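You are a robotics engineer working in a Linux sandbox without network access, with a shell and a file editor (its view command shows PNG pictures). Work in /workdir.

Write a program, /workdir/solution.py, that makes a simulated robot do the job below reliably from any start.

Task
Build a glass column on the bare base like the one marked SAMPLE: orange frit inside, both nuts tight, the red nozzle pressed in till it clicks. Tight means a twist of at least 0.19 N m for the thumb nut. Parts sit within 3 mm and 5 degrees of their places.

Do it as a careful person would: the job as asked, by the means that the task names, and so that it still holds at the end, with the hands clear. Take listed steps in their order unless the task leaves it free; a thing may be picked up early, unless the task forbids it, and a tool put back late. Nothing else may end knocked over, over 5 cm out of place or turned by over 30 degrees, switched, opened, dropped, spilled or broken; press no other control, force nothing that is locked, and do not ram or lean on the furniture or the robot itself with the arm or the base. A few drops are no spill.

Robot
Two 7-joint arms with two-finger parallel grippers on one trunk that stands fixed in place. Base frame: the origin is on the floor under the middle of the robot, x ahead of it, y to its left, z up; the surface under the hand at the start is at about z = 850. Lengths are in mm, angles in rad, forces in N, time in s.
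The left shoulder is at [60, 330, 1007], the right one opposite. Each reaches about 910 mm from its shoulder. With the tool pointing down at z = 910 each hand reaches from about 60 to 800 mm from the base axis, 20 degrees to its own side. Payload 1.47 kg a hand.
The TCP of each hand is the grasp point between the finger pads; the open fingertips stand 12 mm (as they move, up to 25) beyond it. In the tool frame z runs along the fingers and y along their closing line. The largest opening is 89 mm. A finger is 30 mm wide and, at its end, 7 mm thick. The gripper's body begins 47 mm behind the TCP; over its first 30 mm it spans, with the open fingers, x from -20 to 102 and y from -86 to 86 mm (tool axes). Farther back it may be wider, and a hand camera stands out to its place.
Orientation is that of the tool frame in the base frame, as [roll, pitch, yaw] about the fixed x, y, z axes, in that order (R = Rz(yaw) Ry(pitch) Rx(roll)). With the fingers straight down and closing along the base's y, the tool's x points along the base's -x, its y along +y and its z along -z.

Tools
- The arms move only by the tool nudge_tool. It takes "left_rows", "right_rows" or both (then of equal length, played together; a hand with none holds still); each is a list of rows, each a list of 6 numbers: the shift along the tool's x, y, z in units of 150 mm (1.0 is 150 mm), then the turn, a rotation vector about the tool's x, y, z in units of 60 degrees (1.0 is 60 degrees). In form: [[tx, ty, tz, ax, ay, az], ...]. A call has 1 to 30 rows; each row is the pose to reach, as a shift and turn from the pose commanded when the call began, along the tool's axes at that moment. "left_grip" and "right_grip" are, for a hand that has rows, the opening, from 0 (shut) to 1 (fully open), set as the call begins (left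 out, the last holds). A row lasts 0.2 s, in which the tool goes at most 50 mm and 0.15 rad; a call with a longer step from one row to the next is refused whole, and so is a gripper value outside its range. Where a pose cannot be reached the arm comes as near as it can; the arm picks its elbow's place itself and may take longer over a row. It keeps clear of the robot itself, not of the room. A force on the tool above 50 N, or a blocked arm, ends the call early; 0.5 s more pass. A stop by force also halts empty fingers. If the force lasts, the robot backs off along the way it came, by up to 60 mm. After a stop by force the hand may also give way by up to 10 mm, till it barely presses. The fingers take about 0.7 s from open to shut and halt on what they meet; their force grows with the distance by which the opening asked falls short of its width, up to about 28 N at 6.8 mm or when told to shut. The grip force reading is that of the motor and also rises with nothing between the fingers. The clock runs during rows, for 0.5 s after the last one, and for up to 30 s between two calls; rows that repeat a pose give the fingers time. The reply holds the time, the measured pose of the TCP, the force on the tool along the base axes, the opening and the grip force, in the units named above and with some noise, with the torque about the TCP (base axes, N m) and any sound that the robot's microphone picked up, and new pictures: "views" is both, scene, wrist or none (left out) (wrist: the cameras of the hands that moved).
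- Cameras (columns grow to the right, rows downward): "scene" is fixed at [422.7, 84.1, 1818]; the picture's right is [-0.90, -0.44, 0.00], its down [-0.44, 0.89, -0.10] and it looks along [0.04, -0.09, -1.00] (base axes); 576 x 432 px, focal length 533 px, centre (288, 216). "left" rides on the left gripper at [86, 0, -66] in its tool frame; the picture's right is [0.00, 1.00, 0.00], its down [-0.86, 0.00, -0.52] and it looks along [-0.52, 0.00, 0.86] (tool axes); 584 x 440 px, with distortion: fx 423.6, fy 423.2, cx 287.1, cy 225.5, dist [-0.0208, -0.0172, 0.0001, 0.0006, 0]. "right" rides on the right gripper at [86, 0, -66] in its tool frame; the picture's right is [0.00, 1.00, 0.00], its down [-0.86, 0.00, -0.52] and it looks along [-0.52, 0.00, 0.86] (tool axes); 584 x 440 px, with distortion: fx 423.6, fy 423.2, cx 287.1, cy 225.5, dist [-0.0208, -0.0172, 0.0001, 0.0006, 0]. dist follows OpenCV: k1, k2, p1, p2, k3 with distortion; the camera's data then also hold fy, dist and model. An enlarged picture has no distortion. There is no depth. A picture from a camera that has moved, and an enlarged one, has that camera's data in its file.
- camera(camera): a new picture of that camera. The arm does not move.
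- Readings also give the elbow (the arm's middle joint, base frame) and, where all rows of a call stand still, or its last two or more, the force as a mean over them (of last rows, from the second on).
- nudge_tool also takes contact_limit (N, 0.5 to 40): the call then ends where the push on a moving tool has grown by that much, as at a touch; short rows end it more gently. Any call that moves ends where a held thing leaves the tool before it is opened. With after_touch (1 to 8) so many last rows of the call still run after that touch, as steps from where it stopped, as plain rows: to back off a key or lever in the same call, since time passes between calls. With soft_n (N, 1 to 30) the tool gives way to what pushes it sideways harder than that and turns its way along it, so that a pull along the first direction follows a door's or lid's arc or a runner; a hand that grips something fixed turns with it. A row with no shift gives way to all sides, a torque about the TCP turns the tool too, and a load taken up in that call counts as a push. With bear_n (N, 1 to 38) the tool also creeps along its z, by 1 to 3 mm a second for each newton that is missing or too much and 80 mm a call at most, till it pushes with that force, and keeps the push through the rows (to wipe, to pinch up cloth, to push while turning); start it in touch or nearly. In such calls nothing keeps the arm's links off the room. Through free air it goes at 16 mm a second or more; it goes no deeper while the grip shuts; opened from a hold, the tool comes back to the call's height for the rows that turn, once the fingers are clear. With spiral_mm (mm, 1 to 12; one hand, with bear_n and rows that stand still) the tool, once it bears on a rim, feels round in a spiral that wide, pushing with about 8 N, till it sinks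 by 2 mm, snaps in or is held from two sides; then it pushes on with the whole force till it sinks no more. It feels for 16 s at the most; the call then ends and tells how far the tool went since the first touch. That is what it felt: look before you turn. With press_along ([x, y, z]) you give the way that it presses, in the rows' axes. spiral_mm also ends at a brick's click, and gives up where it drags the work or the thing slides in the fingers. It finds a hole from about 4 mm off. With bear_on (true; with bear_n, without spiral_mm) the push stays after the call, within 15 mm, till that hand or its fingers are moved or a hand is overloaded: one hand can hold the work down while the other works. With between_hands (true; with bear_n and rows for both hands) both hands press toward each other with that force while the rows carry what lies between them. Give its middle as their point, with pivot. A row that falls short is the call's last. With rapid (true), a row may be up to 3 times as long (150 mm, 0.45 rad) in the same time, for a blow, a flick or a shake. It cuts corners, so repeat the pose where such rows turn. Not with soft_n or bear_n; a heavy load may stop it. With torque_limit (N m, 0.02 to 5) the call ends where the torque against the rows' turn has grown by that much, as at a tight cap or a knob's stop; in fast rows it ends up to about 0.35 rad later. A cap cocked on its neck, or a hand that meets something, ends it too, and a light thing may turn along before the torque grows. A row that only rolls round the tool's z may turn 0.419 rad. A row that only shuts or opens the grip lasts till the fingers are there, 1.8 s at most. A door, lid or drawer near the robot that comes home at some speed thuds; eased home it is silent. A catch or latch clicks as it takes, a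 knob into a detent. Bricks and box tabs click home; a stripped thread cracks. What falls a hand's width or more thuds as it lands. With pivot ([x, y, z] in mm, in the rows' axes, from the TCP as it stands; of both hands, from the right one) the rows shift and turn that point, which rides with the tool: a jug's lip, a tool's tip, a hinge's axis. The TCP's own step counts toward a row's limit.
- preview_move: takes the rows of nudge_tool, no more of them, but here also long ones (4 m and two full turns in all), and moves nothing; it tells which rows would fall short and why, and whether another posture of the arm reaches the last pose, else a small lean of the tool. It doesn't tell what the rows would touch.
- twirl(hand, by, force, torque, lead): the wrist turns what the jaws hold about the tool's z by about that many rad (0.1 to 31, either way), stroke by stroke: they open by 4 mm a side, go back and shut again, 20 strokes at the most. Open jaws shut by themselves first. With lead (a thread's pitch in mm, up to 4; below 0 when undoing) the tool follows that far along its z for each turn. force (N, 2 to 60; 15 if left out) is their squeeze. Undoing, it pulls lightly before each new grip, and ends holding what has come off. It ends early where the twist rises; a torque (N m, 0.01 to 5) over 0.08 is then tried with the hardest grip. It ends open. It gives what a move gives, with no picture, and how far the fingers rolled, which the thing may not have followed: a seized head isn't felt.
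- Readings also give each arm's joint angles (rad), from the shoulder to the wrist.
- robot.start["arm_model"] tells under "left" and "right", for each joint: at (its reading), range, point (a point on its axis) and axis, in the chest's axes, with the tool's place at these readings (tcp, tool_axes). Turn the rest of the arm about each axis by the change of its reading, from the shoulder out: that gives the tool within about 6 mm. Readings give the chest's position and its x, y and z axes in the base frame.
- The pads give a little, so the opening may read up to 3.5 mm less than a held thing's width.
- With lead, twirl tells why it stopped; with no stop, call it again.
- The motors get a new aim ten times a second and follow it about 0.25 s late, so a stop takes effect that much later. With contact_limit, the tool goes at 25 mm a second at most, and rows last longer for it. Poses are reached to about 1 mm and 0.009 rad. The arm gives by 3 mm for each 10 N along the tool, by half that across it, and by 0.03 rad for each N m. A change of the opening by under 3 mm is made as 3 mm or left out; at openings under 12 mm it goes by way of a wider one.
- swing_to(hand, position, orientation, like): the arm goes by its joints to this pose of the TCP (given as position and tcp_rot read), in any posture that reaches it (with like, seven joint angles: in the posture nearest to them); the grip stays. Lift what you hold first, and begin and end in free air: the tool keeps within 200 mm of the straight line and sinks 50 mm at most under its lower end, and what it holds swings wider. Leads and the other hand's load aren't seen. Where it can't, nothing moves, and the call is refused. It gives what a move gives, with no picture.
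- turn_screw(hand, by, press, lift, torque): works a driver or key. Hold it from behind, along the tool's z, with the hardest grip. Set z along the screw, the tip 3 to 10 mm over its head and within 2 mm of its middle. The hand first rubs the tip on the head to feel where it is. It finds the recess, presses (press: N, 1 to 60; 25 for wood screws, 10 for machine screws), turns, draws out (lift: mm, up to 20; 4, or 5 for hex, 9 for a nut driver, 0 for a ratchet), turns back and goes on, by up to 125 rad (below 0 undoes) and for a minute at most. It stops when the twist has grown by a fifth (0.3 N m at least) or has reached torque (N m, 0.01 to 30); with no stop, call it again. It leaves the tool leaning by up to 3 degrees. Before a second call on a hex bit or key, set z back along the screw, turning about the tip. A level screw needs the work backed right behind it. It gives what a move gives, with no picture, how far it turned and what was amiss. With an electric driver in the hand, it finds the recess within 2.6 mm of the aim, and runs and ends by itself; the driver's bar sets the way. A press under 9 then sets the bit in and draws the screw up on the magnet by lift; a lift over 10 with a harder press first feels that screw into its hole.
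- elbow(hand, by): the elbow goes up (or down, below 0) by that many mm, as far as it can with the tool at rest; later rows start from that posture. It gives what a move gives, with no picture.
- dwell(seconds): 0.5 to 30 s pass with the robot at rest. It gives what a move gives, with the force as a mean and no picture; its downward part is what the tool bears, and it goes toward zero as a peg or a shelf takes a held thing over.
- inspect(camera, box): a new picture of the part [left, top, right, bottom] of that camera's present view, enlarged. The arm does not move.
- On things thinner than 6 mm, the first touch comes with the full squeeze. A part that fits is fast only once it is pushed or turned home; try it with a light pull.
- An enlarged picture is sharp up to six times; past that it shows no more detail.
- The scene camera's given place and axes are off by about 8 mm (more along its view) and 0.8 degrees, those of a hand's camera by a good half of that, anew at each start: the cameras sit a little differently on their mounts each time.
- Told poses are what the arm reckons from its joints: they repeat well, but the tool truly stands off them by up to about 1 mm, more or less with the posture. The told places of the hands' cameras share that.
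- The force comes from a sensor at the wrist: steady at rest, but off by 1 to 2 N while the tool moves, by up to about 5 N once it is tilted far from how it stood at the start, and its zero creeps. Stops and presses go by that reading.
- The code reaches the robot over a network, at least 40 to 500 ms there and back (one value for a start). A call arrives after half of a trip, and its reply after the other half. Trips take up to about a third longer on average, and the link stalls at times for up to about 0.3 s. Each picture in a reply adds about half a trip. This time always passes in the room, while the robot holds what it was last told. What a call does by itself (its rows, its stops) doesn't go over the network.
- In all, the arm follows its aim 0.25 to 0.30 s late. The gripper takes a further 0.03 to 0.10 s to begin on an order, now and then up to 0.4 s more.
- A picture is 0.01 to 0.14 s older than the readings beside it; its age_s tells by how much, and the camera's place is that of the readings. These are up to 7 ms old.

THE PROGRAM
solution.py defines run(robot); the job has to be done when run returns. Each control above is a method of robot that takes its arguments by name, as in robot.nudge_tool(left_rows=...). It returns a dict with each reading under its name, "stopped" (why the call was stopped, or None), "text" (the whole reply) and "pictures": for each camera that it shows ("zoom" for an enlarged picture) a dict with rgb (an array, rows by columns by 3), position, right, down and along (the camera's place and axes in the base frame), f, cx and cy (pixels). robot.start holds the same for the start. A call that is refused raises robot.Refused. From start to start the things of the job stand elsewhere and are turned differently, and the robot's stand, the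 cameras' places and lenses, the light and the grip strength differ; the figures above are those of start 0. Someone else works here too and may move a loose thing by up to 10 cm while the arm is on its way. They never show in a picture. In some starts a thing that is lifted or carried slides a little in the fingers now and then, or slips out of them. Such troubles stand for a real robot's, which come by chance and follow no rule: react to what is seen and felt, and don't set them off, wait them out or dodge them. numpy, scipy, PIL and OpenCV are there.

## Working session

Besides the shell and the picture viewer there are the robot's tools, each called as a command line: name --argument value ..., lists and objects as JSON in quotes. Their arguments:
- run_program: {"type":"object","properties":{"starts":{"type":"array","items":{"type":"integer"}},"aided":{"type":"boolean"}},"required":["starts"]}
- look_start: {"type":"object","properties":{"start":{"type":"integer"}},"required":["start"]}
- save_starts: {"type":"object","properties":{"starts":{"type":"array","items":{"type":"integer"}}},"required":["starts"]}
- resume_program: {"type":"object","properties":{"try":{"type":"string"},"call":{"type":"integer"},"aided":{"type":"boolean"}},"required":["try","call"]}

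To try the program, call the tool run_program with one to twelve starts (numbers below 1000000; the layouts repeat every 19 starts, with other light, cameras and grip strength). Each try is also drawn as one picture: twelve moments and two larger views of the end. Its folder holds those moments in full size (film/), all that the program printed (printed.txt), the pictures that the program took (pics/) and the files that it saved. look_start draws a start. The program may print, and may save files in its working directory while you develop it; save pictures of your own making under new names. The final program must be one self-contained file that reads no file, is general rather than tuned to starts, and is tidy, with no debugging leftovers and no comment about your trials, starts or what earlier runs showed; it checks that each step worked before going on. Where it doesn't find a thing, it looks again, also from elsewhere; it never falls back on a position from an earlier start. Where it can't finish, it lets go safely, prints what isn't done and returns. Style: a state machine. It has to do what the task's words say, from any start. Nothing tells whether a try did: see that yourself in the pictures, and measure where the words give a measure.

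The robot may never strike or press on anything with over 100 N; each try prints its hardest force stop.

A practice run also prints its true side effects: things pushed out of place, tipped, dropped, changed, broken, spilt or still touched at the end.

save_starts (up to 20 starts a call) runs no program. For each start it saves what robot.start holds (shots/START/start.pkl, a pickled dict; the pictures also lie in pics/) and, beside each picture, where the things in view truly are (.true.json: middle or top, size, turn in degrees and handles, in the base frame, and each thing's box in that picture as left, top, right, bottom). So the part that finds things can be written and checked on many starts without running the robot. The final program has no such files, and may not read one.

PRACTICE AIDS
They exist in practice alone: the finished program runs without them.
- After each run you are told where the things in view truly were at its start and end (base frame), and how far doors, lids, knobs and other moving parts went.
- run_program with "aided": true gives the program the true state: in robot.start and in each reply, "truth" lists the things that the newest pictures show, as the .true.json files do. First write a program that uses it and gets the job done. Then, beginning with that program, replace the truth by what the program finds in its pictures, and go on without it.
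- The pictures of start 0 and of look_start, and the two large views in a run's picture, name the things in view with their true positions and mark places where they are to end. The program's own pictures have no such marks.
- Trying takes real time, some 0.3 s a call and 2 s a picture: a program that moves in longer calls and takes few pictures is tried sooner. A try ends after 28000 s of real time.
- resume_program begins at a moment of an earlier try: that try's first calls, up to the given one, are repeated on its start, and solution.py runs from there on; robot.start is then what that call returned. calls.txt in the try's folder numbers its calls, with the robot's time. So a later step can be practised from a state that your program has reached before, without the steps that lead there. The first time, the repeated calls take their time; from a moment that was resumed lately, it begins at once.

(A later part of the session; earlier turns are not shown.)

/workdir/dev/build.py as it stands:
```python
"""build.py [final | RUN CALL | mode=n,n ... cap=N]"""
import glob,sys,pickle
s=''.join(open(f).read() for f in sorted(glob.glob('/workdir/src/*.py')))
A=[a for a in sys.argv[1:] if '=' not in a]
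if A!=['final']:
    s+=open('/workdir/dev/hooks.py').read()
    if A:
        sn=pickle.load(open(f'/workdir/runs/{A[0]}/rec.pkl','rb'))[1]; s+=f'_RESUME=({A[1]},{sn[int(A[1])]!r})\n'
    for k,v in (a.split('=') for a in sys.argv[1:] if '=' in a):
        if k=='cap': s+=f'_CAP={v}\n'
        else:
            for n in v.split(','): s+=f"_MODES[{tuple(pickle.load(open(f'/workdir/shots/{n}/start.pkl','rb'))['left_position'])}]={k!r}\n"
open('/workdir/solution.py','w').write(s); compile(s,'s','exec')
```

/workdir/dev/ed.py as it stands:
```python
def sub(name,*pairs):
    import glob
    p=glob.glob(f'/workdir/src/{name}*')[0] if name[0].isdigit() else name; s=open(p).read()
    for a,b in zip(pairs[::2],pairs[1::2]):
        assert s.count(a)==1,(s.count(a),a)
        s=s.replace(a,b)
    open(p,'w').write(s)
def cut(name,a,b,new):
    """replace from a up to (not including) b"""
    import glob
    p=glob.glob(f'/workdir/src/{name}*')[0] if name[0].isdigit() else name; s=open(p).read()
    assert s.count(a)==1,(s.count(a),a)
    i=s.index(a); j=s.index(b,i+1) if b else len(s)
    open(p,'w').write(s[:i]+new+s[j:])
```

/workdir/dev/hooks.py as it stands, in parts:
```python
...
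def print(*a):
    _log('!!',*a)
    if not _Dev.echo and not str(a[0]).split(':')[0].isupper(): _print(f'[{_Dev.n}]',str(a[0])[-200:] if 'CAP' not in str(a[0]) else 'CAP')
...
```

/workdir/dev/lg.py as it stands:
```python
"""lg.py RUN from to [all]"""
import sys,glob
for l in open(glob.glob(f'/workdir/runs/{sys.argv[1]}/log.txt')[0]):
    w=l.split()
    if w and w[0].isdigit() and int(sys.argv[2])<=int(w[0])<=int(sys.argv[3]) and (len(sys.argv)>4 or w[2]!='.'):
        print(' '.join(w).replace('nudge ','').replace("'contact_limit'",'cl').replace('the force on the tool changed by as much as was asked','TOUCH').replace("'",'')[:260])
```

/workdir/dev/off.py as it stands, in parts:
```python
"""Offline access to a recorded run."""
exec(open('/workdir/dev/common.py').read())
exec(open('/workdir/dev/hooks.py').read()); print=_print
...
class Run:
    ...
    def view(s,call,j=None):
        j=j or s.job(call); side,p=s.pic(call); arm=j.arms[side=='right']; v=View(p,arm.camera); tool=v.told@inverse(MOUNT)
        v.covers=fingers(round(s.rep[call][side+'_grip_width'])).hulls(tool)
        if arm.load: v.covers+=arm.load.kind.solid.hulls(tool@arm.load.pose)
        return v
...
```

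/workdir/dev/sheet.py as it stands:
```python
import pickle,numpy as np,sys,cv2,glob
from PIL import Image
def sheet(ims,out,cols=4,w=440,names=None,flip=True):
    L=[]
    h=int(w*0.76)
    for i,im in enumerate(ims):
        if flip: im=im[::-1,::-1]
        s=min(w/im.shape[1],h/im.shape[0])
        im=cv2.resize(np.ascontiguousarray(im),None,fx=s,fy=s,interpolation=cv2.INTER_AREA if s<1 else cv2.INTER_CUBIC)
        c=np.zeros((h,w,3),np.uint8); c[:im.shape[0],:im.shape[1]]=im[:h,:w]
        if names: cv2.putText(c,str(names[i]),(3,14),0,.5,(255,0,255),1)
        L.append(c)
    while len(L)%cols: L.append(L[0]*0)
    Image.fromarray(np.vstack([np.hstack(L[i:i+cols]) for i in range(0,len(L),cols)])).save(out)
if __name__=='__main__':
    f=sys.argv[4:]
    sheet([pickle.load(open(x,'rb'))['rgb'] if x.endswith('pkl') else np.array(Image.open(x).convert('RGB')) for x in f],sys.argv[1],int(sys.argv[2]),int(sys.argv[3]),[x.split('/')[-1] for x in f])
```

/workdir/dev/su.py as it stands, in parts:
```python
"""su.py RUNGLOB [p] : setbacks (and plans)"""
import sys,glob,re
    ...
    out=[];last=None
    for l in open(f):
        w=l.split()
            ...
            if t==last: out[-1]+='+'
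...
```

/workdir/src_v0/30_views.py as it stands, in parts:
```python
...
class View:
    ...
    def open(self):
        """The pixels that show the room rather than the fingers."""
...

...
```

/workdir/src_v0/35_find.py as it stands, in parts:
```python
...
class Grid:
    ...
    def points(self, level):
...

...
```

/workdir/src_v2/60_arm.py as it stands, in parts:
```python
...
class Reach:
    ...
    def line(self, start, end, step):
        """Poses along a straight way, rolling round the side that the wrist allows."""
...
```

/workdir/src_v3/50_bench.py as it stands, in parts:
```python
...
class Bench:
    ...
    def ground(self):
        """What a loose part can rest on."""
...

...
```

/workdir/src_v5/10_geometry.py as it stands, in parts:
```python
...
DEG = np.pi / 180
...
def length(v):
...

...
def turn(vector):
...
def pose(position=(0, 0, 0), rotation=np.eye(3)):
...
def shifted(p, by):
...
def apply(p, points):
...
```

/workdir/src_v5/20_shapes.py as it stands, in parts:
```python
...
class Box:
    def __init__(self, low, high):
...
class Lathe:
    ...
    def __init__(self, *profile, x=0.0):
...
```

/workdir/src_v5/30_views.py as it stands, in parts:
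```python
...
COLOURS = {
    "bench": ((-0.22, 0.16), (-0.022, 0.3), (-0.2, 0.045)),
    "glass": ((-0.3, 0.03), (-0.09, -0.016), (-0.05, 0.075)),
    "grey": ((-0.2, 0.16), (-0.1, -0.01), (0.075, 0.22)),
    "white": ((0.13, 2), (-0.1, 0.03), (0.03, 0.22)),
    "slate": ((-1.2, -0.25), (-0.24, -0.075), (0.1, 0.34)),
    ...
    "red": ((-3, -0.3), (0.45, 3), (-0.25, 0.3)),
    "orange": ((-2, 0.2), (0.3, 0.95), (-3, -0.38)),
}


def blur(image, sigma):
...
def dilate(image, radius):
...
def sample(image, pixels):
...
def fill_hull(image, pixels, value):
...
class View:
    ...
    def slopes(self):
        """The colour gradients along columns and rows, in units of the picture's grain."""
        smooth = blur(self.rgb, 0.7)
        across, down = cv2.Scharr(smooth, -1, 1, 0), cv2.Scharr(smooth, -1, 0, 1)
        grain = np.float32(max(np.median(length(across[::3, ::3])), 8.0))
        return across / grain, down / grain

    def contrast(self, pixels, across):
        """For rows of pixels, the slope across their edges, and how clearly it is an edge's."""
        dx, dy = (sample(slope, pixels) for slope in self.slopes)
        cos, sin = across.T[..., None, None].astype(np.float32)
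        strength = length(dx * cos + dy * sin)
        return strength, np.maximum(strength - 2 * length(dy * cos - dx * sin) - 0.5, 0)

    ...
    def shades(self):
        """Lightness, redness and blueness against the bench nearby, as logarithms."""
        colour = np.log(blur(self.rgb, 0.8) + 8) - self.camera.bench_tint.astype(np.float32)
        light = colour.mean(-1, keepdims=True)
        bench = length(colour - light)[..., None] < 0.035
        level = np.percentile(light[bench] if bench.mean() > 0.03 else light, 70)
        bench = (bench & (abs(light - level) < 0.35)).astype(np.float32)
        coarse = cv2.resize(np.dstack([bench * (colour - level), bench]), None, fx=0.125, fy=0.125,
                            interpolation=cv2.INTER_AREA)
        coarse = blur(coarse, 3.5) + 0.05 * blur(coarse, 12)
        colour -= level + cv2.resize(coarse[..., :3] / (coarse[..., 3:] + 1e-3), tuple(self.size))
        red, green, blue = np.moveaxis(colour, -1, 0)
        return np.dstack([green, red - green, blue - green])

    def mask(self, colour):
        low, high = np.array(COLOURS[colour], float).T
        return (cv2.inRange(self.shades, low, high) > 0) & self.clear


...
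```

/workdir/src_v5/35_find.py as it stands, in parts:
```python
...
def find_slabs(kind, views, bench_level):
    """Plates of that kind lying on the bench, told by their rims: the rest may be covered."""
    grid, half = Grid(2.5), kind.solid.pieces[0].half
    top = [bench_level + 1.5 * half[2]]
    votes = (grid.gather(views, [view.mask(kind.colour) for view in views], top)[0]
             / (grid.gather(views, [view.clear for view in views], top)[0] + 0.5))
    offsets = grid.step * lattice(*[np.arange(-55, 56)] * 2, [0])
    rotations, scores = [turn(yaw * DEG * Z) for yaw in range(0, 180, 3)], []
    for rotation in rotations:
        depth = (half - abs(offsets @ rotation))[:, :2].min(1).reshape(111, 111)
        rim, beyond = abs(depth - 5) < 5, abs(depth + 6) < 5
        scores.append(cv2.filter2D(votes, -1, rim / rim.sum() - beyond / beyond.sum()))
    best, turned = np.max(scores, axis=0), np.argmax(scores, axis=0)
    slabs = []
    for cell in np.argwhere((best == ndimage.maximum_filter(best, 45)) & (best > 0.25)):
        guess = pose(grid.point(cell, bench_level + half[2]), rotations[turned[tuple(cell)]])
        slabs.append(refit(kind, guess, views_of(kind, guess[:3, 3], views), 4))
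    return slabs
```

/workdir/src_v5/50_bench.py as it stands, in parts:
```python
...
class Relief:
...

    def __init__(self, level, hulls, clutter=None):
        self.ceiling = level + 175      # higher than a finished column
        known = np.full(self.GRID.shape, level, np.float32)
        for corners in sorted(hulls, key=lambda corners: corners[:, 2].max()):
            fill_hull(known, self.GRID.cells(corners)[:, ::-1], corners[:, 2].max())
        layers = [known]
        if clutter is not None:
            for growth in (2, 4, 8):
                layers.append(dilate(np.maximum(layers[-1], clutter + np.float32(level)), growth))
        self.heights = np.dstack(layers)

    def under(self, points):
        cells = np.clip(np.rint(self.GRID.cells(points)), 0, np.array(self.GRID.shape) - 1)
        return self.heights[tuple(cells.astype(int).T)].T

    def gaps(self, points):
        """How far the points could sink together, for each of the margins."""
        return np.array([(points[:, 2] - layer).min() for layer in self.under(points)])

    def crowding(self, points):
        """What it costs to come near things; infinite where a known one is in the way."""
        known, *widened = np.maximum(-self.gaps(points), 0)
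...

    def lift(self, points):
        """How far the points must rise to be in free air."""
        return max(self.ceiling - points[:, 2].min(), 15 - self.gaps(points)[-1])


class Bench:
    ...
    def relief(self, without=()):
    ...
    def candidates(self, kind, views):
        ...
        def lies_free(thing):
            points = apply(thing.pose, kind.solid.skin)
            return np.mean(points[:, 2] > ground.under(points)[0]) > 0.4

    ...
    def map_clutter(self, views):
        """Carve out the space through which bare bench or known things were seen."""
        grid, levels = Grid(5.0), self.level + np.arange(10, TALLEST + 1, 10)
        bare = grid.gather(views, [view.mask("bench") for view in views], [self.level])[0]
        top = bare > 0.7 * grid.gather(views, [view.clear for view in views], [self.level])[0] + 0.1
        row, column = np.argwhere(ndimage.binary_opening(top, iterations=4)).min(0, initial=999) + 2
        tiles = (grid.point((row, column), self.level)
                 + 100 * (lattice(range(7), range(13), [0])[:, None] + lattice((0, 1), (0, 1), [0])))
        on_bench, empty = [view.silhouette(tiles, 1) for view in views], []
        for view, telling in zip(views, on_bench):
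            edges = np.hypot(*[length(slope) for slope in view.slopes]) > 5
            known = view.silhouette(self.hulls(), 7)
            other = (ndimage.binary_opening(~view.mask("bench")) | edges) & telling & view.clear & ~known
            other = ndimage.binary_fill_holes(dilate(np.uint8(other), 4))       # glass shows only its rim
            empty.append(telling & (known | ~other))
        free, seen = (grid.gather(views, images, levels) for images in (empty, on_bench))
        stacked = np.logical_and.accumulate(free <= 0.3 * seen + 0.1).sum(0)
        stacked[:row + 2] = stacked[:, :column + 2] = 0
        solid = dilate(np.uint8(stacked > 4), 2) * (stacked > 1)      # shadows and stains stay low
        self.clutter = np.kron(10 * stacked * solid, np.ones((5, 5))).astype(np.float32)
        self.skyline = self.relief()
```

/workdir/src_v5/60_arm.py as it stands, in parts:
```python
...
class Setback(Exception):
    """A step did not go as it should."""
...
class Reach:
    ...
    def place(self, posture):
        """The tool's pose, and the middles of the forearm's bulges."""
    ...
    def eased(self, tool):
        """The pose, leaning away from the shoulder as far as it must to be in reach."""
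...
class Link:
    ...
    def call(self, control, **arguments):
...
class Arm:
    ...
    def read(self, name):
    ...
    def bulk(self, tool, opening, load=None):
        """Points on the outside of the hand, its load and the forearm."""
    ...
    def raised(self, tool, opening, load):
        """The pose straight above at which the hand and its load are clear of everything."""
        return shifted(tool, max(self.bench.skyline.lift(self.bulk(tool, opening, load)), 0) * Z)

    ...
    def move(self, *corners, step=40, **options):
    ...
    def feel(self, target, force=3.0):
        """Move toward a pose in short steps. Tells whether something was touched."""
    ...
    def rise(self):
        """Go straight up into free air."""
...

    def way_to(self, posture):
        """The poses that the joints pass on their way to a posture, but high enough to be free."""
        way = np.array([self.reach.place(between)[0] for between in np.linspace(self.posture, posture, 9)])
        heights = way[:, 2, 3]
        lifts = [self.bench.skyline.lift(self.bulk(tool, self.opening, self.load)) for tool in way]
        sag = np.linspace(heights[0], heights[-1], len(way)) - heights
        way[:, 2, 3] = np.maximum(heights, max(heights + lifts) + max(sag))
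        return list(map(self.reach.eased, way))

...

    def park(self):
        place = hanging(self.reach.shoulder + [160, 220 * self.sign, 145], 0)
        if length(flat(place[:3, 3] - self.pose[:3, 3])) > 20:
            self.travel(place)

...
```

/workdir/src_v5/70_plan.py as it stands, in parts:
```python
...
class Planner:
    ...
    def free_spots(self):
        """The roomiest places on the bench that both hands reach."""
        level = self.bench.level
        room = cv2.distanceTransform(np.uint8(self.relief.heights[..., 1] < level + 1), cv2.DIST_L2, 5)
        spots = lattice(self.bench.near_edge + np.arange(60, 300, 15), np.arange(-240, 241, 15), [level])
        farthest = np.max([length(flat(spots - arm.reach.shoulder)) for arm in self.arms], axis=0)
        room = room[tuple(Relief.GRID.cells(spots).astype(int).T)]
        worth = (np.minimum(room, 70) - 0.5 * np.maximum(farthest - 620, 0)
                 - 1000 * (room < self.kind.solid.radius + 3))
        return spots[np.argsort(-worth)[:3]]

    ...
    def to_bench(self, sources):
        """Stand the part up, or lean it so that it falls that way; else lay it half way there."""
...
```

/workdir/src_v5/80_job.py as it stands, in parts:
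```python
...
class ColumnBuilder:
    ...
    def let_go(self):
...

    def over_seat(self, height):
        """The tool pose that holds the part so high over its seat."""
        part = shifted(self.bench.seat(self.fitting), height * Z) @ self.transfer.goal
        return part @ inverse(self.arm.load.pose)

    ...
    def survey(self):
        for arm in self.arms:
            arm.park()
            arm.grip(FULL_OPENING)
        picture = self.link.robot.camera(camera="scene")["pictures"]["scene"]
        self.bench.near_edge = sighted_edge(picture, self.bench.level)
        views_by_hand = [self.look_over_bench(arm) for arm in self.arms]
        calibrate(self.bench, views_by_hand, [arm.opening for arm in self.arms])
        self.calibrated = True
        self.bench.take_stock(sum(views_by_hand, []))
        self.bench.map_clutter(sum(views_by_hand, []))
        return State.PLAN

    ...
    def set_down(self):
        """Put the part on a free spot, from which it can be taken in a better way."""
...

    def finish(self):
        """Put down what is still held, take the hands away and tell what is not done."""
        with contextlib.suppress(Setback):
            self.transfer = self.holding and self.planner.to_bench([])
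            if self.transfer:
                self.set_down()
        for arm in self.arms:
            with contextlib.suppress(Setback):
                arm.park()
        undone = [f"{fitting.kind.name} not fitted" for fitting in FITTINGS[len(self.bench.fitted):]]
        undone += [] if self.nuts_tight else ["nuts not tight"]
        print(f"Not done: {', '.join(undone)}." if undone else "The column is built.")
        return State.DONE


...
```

```bash
cd /workdir && cat > /tmp/e.py <<'E'
exec(open('/workdir/dev/ed.py').read())
sub('35','''    rotations, scores = [turn(yaw * DEG * Z) for yaw in range(0, 180, 3)], []
    for rotation in rotations:
        depth = (half - abs(offsets @ rotation))[:, :2].min(1).reshape(111, 111)
        rim, beyond = abs(depth - 5) < 5, abs(depth + 6) < 5
        scores.append(cv2.filter2D(votes, -1, rim / rim.sum() - beyond / beyond.sum()))
    best, turned = np.max(scores, axis=0), np.argmax(scores, axis=0)
''','''    best, yaws = np.zeros((2, *grid.shape))
    for yaw in np.arange(0, 180, 3) * DEG:
        depth = (half - abs(offsets @ turn(yaw * Z)))[:, :2].min(1).reshape(111, 111)
        rim, beyond = abs(depth - 5) < 5, abs(depth + 6) < 5
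        score = cv2.filter2D(votes, -1, rim / rim.sum() - beyond / beyond.sum())
        best, yaws = np.maximum(best, score), np.where(score > best, yaw, yaws)
''','rotations[turned[tuple(cell)]])','turn(yaws[tuple(cell)] * Z))')
sub('30','''        """The colour gradients along columns and rows, in units of the picture's grain."""''',
'''        """The colour gradients along columns and rows; the picture's grain counts as GRAIN."""''',
'''        grain = np.float32(max(np.median(length(across[::3, ::3])), 8.0))
        return across / grain, down / grain''','''        scale = GRAIN / float(max(np.median(length(across[::3, ::3])), 8))
        return np.int16(across * scale), np.int16(down * scale)''',
'(sample(slope, pixels) for slope','(sample(slope, pixels) / np.float32(GRAIN) for slope',
'''against the bench nearby, as logarithms."""''','''against the bench nearby, as thousandths of logarithms."""''',
'return np.dstack([green, red - green, blue - green])','return np.int16(np.rint(1000 * np.dstack([green, red - green, blue - green])))',
'low, high = np.array(COLOURS[colour], float).T','low, high = 1000 * np.array(COLOURS[colour], float).T',
'''(-3, -0.38)),
}
''','''(-3, -0.38)),
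}
GRAIN = 64
''')
sub('50','for slope in view.slopes]) > 5','for slope in view.slopes]) > 5 * GRAIN')
cut('50','    def __init__(self, level, hulls, clutter=None):','    def gaps(self, points):','''    def __init__(self, level, hulls, clutter=None):
        self.ceiling = level + 175      # higher than a finished column
        known = np.full(self.GRID.shape, level, np.float32)
        for corners in sorted(hulls, key=lambda corners: corners[:, 2].max()):
            fill_hull(known, self.GRID.cells(corners)[:, ::-1], corners[:, 2].max())
        self.layers = [known]
        if clutter is not None:
            for growth in (2, 4, 8):
                self.layers.append(dilate(np.maximum(self.layers[-1], clutter + np.float32(level)), growth))

    @functools.cached_property
    def carrying_height(self):
        """A part is carried well clear of everything, but no higher."""
        widened = cv2.dilate(self.layers[-1], np.ones((61, 61), np.uint8))
        return np.clip(widened + 20, self.ceiling - 120, self.ceiling)

    def cells(self, points):
        cells = np.clip(np.rint(self.GRID.cells(points)), 0, np.array(self.GRID.shape) - 1)
        return tuple(cells.astype(int).T)

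''')
sub('50','''        return np.array([(points[:, 2] - layer).min() for layer in self.under(points)])''',
'''        cells = self.cells(points)
        return np.array([(points[:, 2] - layer[cells]).min() for layer in self.layers])''',
'''    def lift(self, points):
        """How far the points must rise to be in free air."""
        return max(self.ceiling - points[:, 2].min(), 15 - self.gaps(points)[-1])''',
'''    def lift(self, points, carrying):
        """How far the points must rise to be in free air."""
        floor = self.carrying_height[self.cells(points)] if carrying else self.ceiling
        return max((floor - points[:, 2]).max(), 15 - self.gaps(points)[-1])''',
'ground.under(points)[0]','ground.layers[0][ground.cells(points)]')
sub('70','self.relief.heights[..., 1]','self.relief.layers[1]')
E
python3 /tmp/e.py; grep -n "\.under(\|heights\[\.\.\." src/*.py dev/*.py | cut -c1-120
```

```text
dev/common.py:36:    r=b.relief(); im=cv2.applyColorMap(np.uint8(np.clip(r.heights[...,1]-850,0,255)),cv2.COLORMAP_TURBO
dev/det0.py:9:    b.map_clutter(V); r=b.relief(); im=cv2.applyColorMap(np.uint8(np.clip(r.heights[...,1]-850,0,255)),cv2
```

```bash
cd /workdir && grep -l "refused" runs/*/log.txt | tr '\n' ' '; grep -h "refused" runs/0[23]*/log.txt | cut -c1-150 | head -20; python3 dev/su.py 031_start54; grep -h "fell short" runs/0[23]*/log.txt | wc -l;  grep -c "fell short" runs/0[23]*/log.txt | grep -v ":0"
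```

```text
runs/031_start54/log.txt runs/032_start14/log.txt runs/032_start16/log.txt runs/032_start7/log.txt  83   160 !! INSERT: the robot refused a call: it found no way there; nothing moved
553  1108 !! drop the robot refused a call: it found no way there; nothing moved
627  1354 !! SET_DOWN: the robot refused a call: it found no way there; nothing moved
631  1361 !! SET_DOWN: the robot refused a call: it found no way there; nothing moved
343   745 !! drop the robot refused a call: it found no way there; nothing moved
start54 1203 s: 83 INSERT: robot refused a call: it found no way there; nothing moved | 565 INSERT: right : TOUCH; commanded pose now lies on row's line, as far along  | 574 The column is built.
36
runs/024_start4/log.txt:4
runs/024_start6/log.txt:6
runs/024_start7/log.txt:1
runs/025_start13/log.txt:3
runs/025_start6/log.txt:2
runs/028_start12/log.txt:12
runs/031_start48/log.txt:1
runs/032_start16/log.txt:6
runs/032_start3/log.txt:1
```

```bash
cd /workdir && python3 dev/lg.py 031_start54 72 90 a | cut -c1-200; cat > /tmp/a.py <<'E'
exec(open('/workdir/dev/off.py').read())
np.set_printoptions(precision=2)
r=Run('031_start54')
for n in range(76,88):
    if n in r.rep:
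        a,k=r.calls[n]; h=k.get('hand') or ('left' if 'left_rows' in k else 'right'); print(n,a[:5],r.rep[n][h+'_joint angles'],np.array(k.get('like',[])))
E
python3 /tmp/a.py; grep -B2 "fell short" runs/031_start48/log.txt runs/032_start3/log.txt | cut -c1-330
```

```text
72 144 . r 13 p [492.2, -251.8, 1061.2] F [0.2, 0.0, -0.2] Mz 0.02 w 25.7 1.7
73 146 . swing r 0 p [494.1, -253.1, 1063.0] F [-0.1, -0.4, -0.2] Mz 0.02 w 25.7 1.2
74 146 . r 1 {views: wrist} p [494.1, -253.0, 1063.1] F [0.2, -0.5, 0.2] Mz 0.02 w 25.7 1.4
75 148 . r 6 p [548.1, -323.0, 1061.6] F [0.2, -0.4, -0.1] Mz 0.0 w 25.7 1.5
76 149 . swing r 0 p [549.4, -323.0, 1063.3] F [0.3, -0.5, -0.1] Mz 0.02 w 25.7 0.8
77 150 . r 1 {views: wrist} p [549.3, -322.9, 1063.2] F [0.1, -0.5, 0.0] Mz 0.02 w 25.7 1.3
77 150 hand seal ring [-13.4 -0.2 22.9] moved [-0. -0.1 -0.1] pitch -0.0 s 0.65 err [1.4 0.1 1. ] ttilt 59
77 150 part outlet block [ 521. -287.8 866. ] tilt 0.0 s 0.67 raw 0.67 err [ 1. -0.8 0. ] ttilt 0
78 153 . r 10 p [636.1, -454.3, 1065.1] F [0.7, -0.4, 0.5] Mz 0.01 w 25.7 1.0
79 154 . swing r 0 p [637.6, -453.3, 1060.9] F [0.6, -0.3, 0.2] Mz 0.0 w 25.7 1.5
80 156 . r 6 p [635.9, -425.9, 1060.8] F [0.4, 0.0, 0.2] Mz 0.02 w 25.7 1.3
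81 158 . swing r 0 p [637.8, -424.8, 1060.6] F [0.3, -0.1, 0.1] Mz 0.01 w 25.7 0.9
82 160 . r 12 p [508.6, -296.3, 1074.2] F [0.0, -0.1, 0.2] Mz 0.0 w 25.7 1.9
83 160 !! INSERT: the robot refused a call: it found no way there; nothing moved
83 160 RECOVER 0
84 161 . r 1 {views: wrist} p [508.9, -295.9, 1073.9] F [-0.1, 0.1, 0.2] Mz 0.0 w 25.7 1.1
84 161 hand seal ring [-14.8 -0. 24.2] moved [-1.5 0.2 1.3] pitch 0.4 s 0.76 err [ 2. 0.3 -0.6] ttilt 1
84 161 PLAN 0
84 161 plan right seal ring direct pitch 60 [-14.8 -0. 24.2]
84 161 INSERT 0
85 165 . r 13 p [549.7, -304.7, 1062.7] F [-0.1, -0.2, 0.0] Mz 0.05 w 25.7 1.9
86 166 . swing r 0 p [551.4, -304.9, 1062.8] F [0.1, -0.1, 0.1] Mz 0.03 w 25.7 0.7
87 169 . r 13 p [564.1, -293.4, 1062.9] F [0.1, -0.3, 0.1] Mz 0.01 w 25.7 1.7
88 171 . swing r 0 p [565.4, -293.7, 1063.8] F [0.0, -0.1, -0.2] Mz 0.03 w 25.7 1.5
89 171 . r 1 {views: wrist} p [565.3, -293.6, 1063.6] F [0.0, -0.4, -0.1] Mz 0.03 w 25.7 1.6
90 173 . r 7 p [475.2, -281.8, 1062.9] F [0.3, -0.5, 0.0] Mz 0.01 w 25.7 1.2
76 swing [0.157, 0.031, -0.145, 1.73, 0.0, 1.379, -0.653] [ 0.29  0.12 -0.29  2.04  0.04  0.99 -0.68]
77 nudge [0.157, 0.031, -0.145, 1.73, 0.0, 1.379, -0.653] []
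78 nudge [0.084, 0.049, -0.225, 1.878, -0.353, 0.791, -0.421] []
79 swing [0.087, 0.049, -0.225, 1.894, -0.379, 0.768, -0.396] [-0.09  0.1  -0.07  2.01 -0.45  0.61 -0.31]
80 nudge [0.11, -0.093, -0.272, 2.236, 0.023, 0.208, -0.796] []
81 swing [0.377, -0.098, -0.539, 2.231, -0.068, 0.211, -0.724] [-0.33  0.17  0.01  2.29 -0.9  -0.16  0.03]
82 nudge [0.85, -0.859, -0.871, 2.677, 0.148, 0.218, -0.911] []
84 nudge [0.852, -0.853, -0.871, 2.67, 0.152, 0.229, -0.906] []
85 nudge [0.38, -0.335, -0.37, 2.283, 0.183, 0.675, 0.363] []
86 swing [0.538, -0.349, -0.513, 2.272, 0.099, 0.681, 0.424] [ 0.58 -0.34 -0.56  2.32  0.1   0.62  0.41]
87 nudge [0.414, 0.096, -0.361, 1.658, 0.033, 1.393, 1.737] []
runs/031_start48/log.txt-910  2053 RECOVER 7
runs/031_start48/log.txt-911  2055    . nudge l 4  p [511.1, -71.9, 1056.2] F [-2.1, 0.1, -0.6] Mz 0.01 w 13.6 18.0  
runs/031_start48/log.txt:911  2055 !! RECOVER: the left hand fell short of a pose
--
runs/032_start3/log.txt-465   958    . swing l 0  p [307.3, -223.7, 1103.6] F [-0.3, -0.3, -1.0] Mz 0.06 w 24.7 22.7  
runs/032_start3/log.txt-466   960    . nudge l 11  p [308.1, -223.4, 1070.7] F [0.0, -0.2, -0.8] Mz 0.03 w 24.7 23.0  {' as far as the arm can': 'row 4 (row 4: the arm would meet the other arm; short by 13.0 mm and 0.0 rad)'}
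runs/032_start3/log.txt:466   960 !! drop the left hand fell short of a pose
```

```bash
cd /workdir && cat > /tmp/e.py <<'E'
exec(open('/workdir/dev/ed.py').read())
sub('60','self.bench.skyline.lift(self.bulk(tool, opening, load)), 0) * Z)','self.bench.skyline.lift(self.bulk(tool, opening, load), load), 0) * Z)')
cut('60','    def way_to(self, posture):','    def park(self):','''    def way_to(self, posture, carrying):
        """The poses that the joints pass on their way to a posture, and the heights at which they are free."""
        way = np.array([self.reach.place(between)[0] for between in np.linspace(self.posture, posture, 9)])
        lifts = [self.bench.skyline.lift(self.bulk(tool, self.opening, self.load), carrying) for tool in way]
        return way, way[:, 2, 3] + lifts

    def carry(self, posture):
        way, free = self.way_to(posture, carrying=True)
        way[:, 2, 3] = np.maximum(way[:, 2, 3], ndimage.maximum_filter1d(free, 3))
        self.move(*map(self.reach.eased, way), step=24)

    def swing(self, posture, carrying):
        way, free = self.way_to(posture, carrying)
        heights = way[:, 2, 3]
        sag = np.linspace(heights[0], heights[-1], len(way)) - heights
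        way[:, 2, 3] = np.maximum(heights, max(free) + max(sag))
        first, last = self.reach.eased(way[0]), self.reach.eased(way[-1])
        if first[2, 3] > self.pose[2, 3] + 6:
            self.move(first, step=24)
        self.link.call("swing_to", hand=self.side, position=last[:3, 3].tolist(), like=posture.tolist(),
                       orientation=Rotation.from_matrix(last[:3, :3]).as_euler("xyz").tolist())
        if self.link.reply["stopped"]:
            raise Setback(f"the {self.side} hand was {self.link.reply['stopped']}")

    def travel(self, target):
        """Go over everything on the bench to a pose, or to free air above it.

        Swinging by the joints keeps the elbow up. A load is carried slowly ahead of each swing,
        unless the wrist is too straight to follow a line.
        """
        self.rise()
        start, end = self.posture, self.reach.posture(self.reach.eased(target))
        strides = [0.7, 0.7, 1, 1, 0.5, 0.5, 1.6] if self.load else [0.7, 0.7, 1, 1, 1, 1, 6]
        for posture in np.linspace(start, end, int(max(abs(end - start) / strides)) + 2)[1:]:
            carrying = self.load and min(self.posture[5], posture[5]) > 0.7
            if carrying:
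                self.carry(posture)
            self.swing(posture, carrying)

''')
cut('80','    def finish(self):','        for arm in self.arms:\n            with contextlib','''    def finish(self):
        """Put down what is still held, take the hands away and tell what is not done."""
        with contextlib.suppress(Setback):
            self.transfer = self.holding and self.planner.to_bench([])
            if self.transfer:
                self.set_down()
        with contextlib.suppress(Setback):
            if self.holding:
                self.lay_aside()
''')
sub('80','''    def over_seat(self, height):''','''    def lay_aside(self):
        """Lower the part onto the roomiest spot, just as it is held."""
        arm = self.arm
        tool = shifted(arm.pose, self.planner.free_spots[0] - apply(arm.pose, arm.load.middle))
        arm.travel(tool)
        arm.feel(pose(tool[:3, 3], arm.pose[:3, :3]))
        self.let_go()

    def over_seat(self, height):''')
sub('/workdir/dev/common.py','r.heights[...,1]','r.layers[1]')
E
python3 /tmp/e.py; python3 dev/mem.py
```

```text
import 85 85 0.5
run 104 103 0.5
job 131 132 0.5
views 144 144 0.7
before stock 220 220 3.4
slabs 238 239 5.3
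slabs 255 255 6.1
after stock 285 285 23.1
cal 285 285 23.4
before stock 285 285 23.4
slabs 285 285 25.1
slabs 285 285 25.9
after stock 285 285 43.0
clutter 285 276 43.7
  0     0  stock level 850.0 edge 0.0 | base [ 437.6 -176.   856. ] tilt 0.1 s 0.61 | base [ 550.3 -370.6  856.1] tilt 0.0 s 0.56 | parts board [533.6 118.  857.5] tilt 0.0 s 0.73 | outlet block [ 432.3 -310.2  866.3] tilt 0.0 s 0.61 | seal ring [495.7 -30.8 854.6] tilt 0.0 s 0.72 | glass tube [ 352.7 -204.9  892.8] tilt 0.0 s 0.33 | frit [594.5 -20.  858.5] tilt 0.0 s 0.68 | inlet block [380.2 144.5 861.2] tilt 0.0 s 0.62 | thumb nut [386.   61.6 857.5] tilt 0.0 s 0.77 | thumb nut [350.3 -18.7 858.4] tilt 0.0 s 0.77 | nozzle [641.5  77.1 857.7] tilt 90.3 s 0.47
plan 285 223 43.8
```

```bash
cd /workdir && python3 dev/build.py cap=2300
```

```text
(no output)
```

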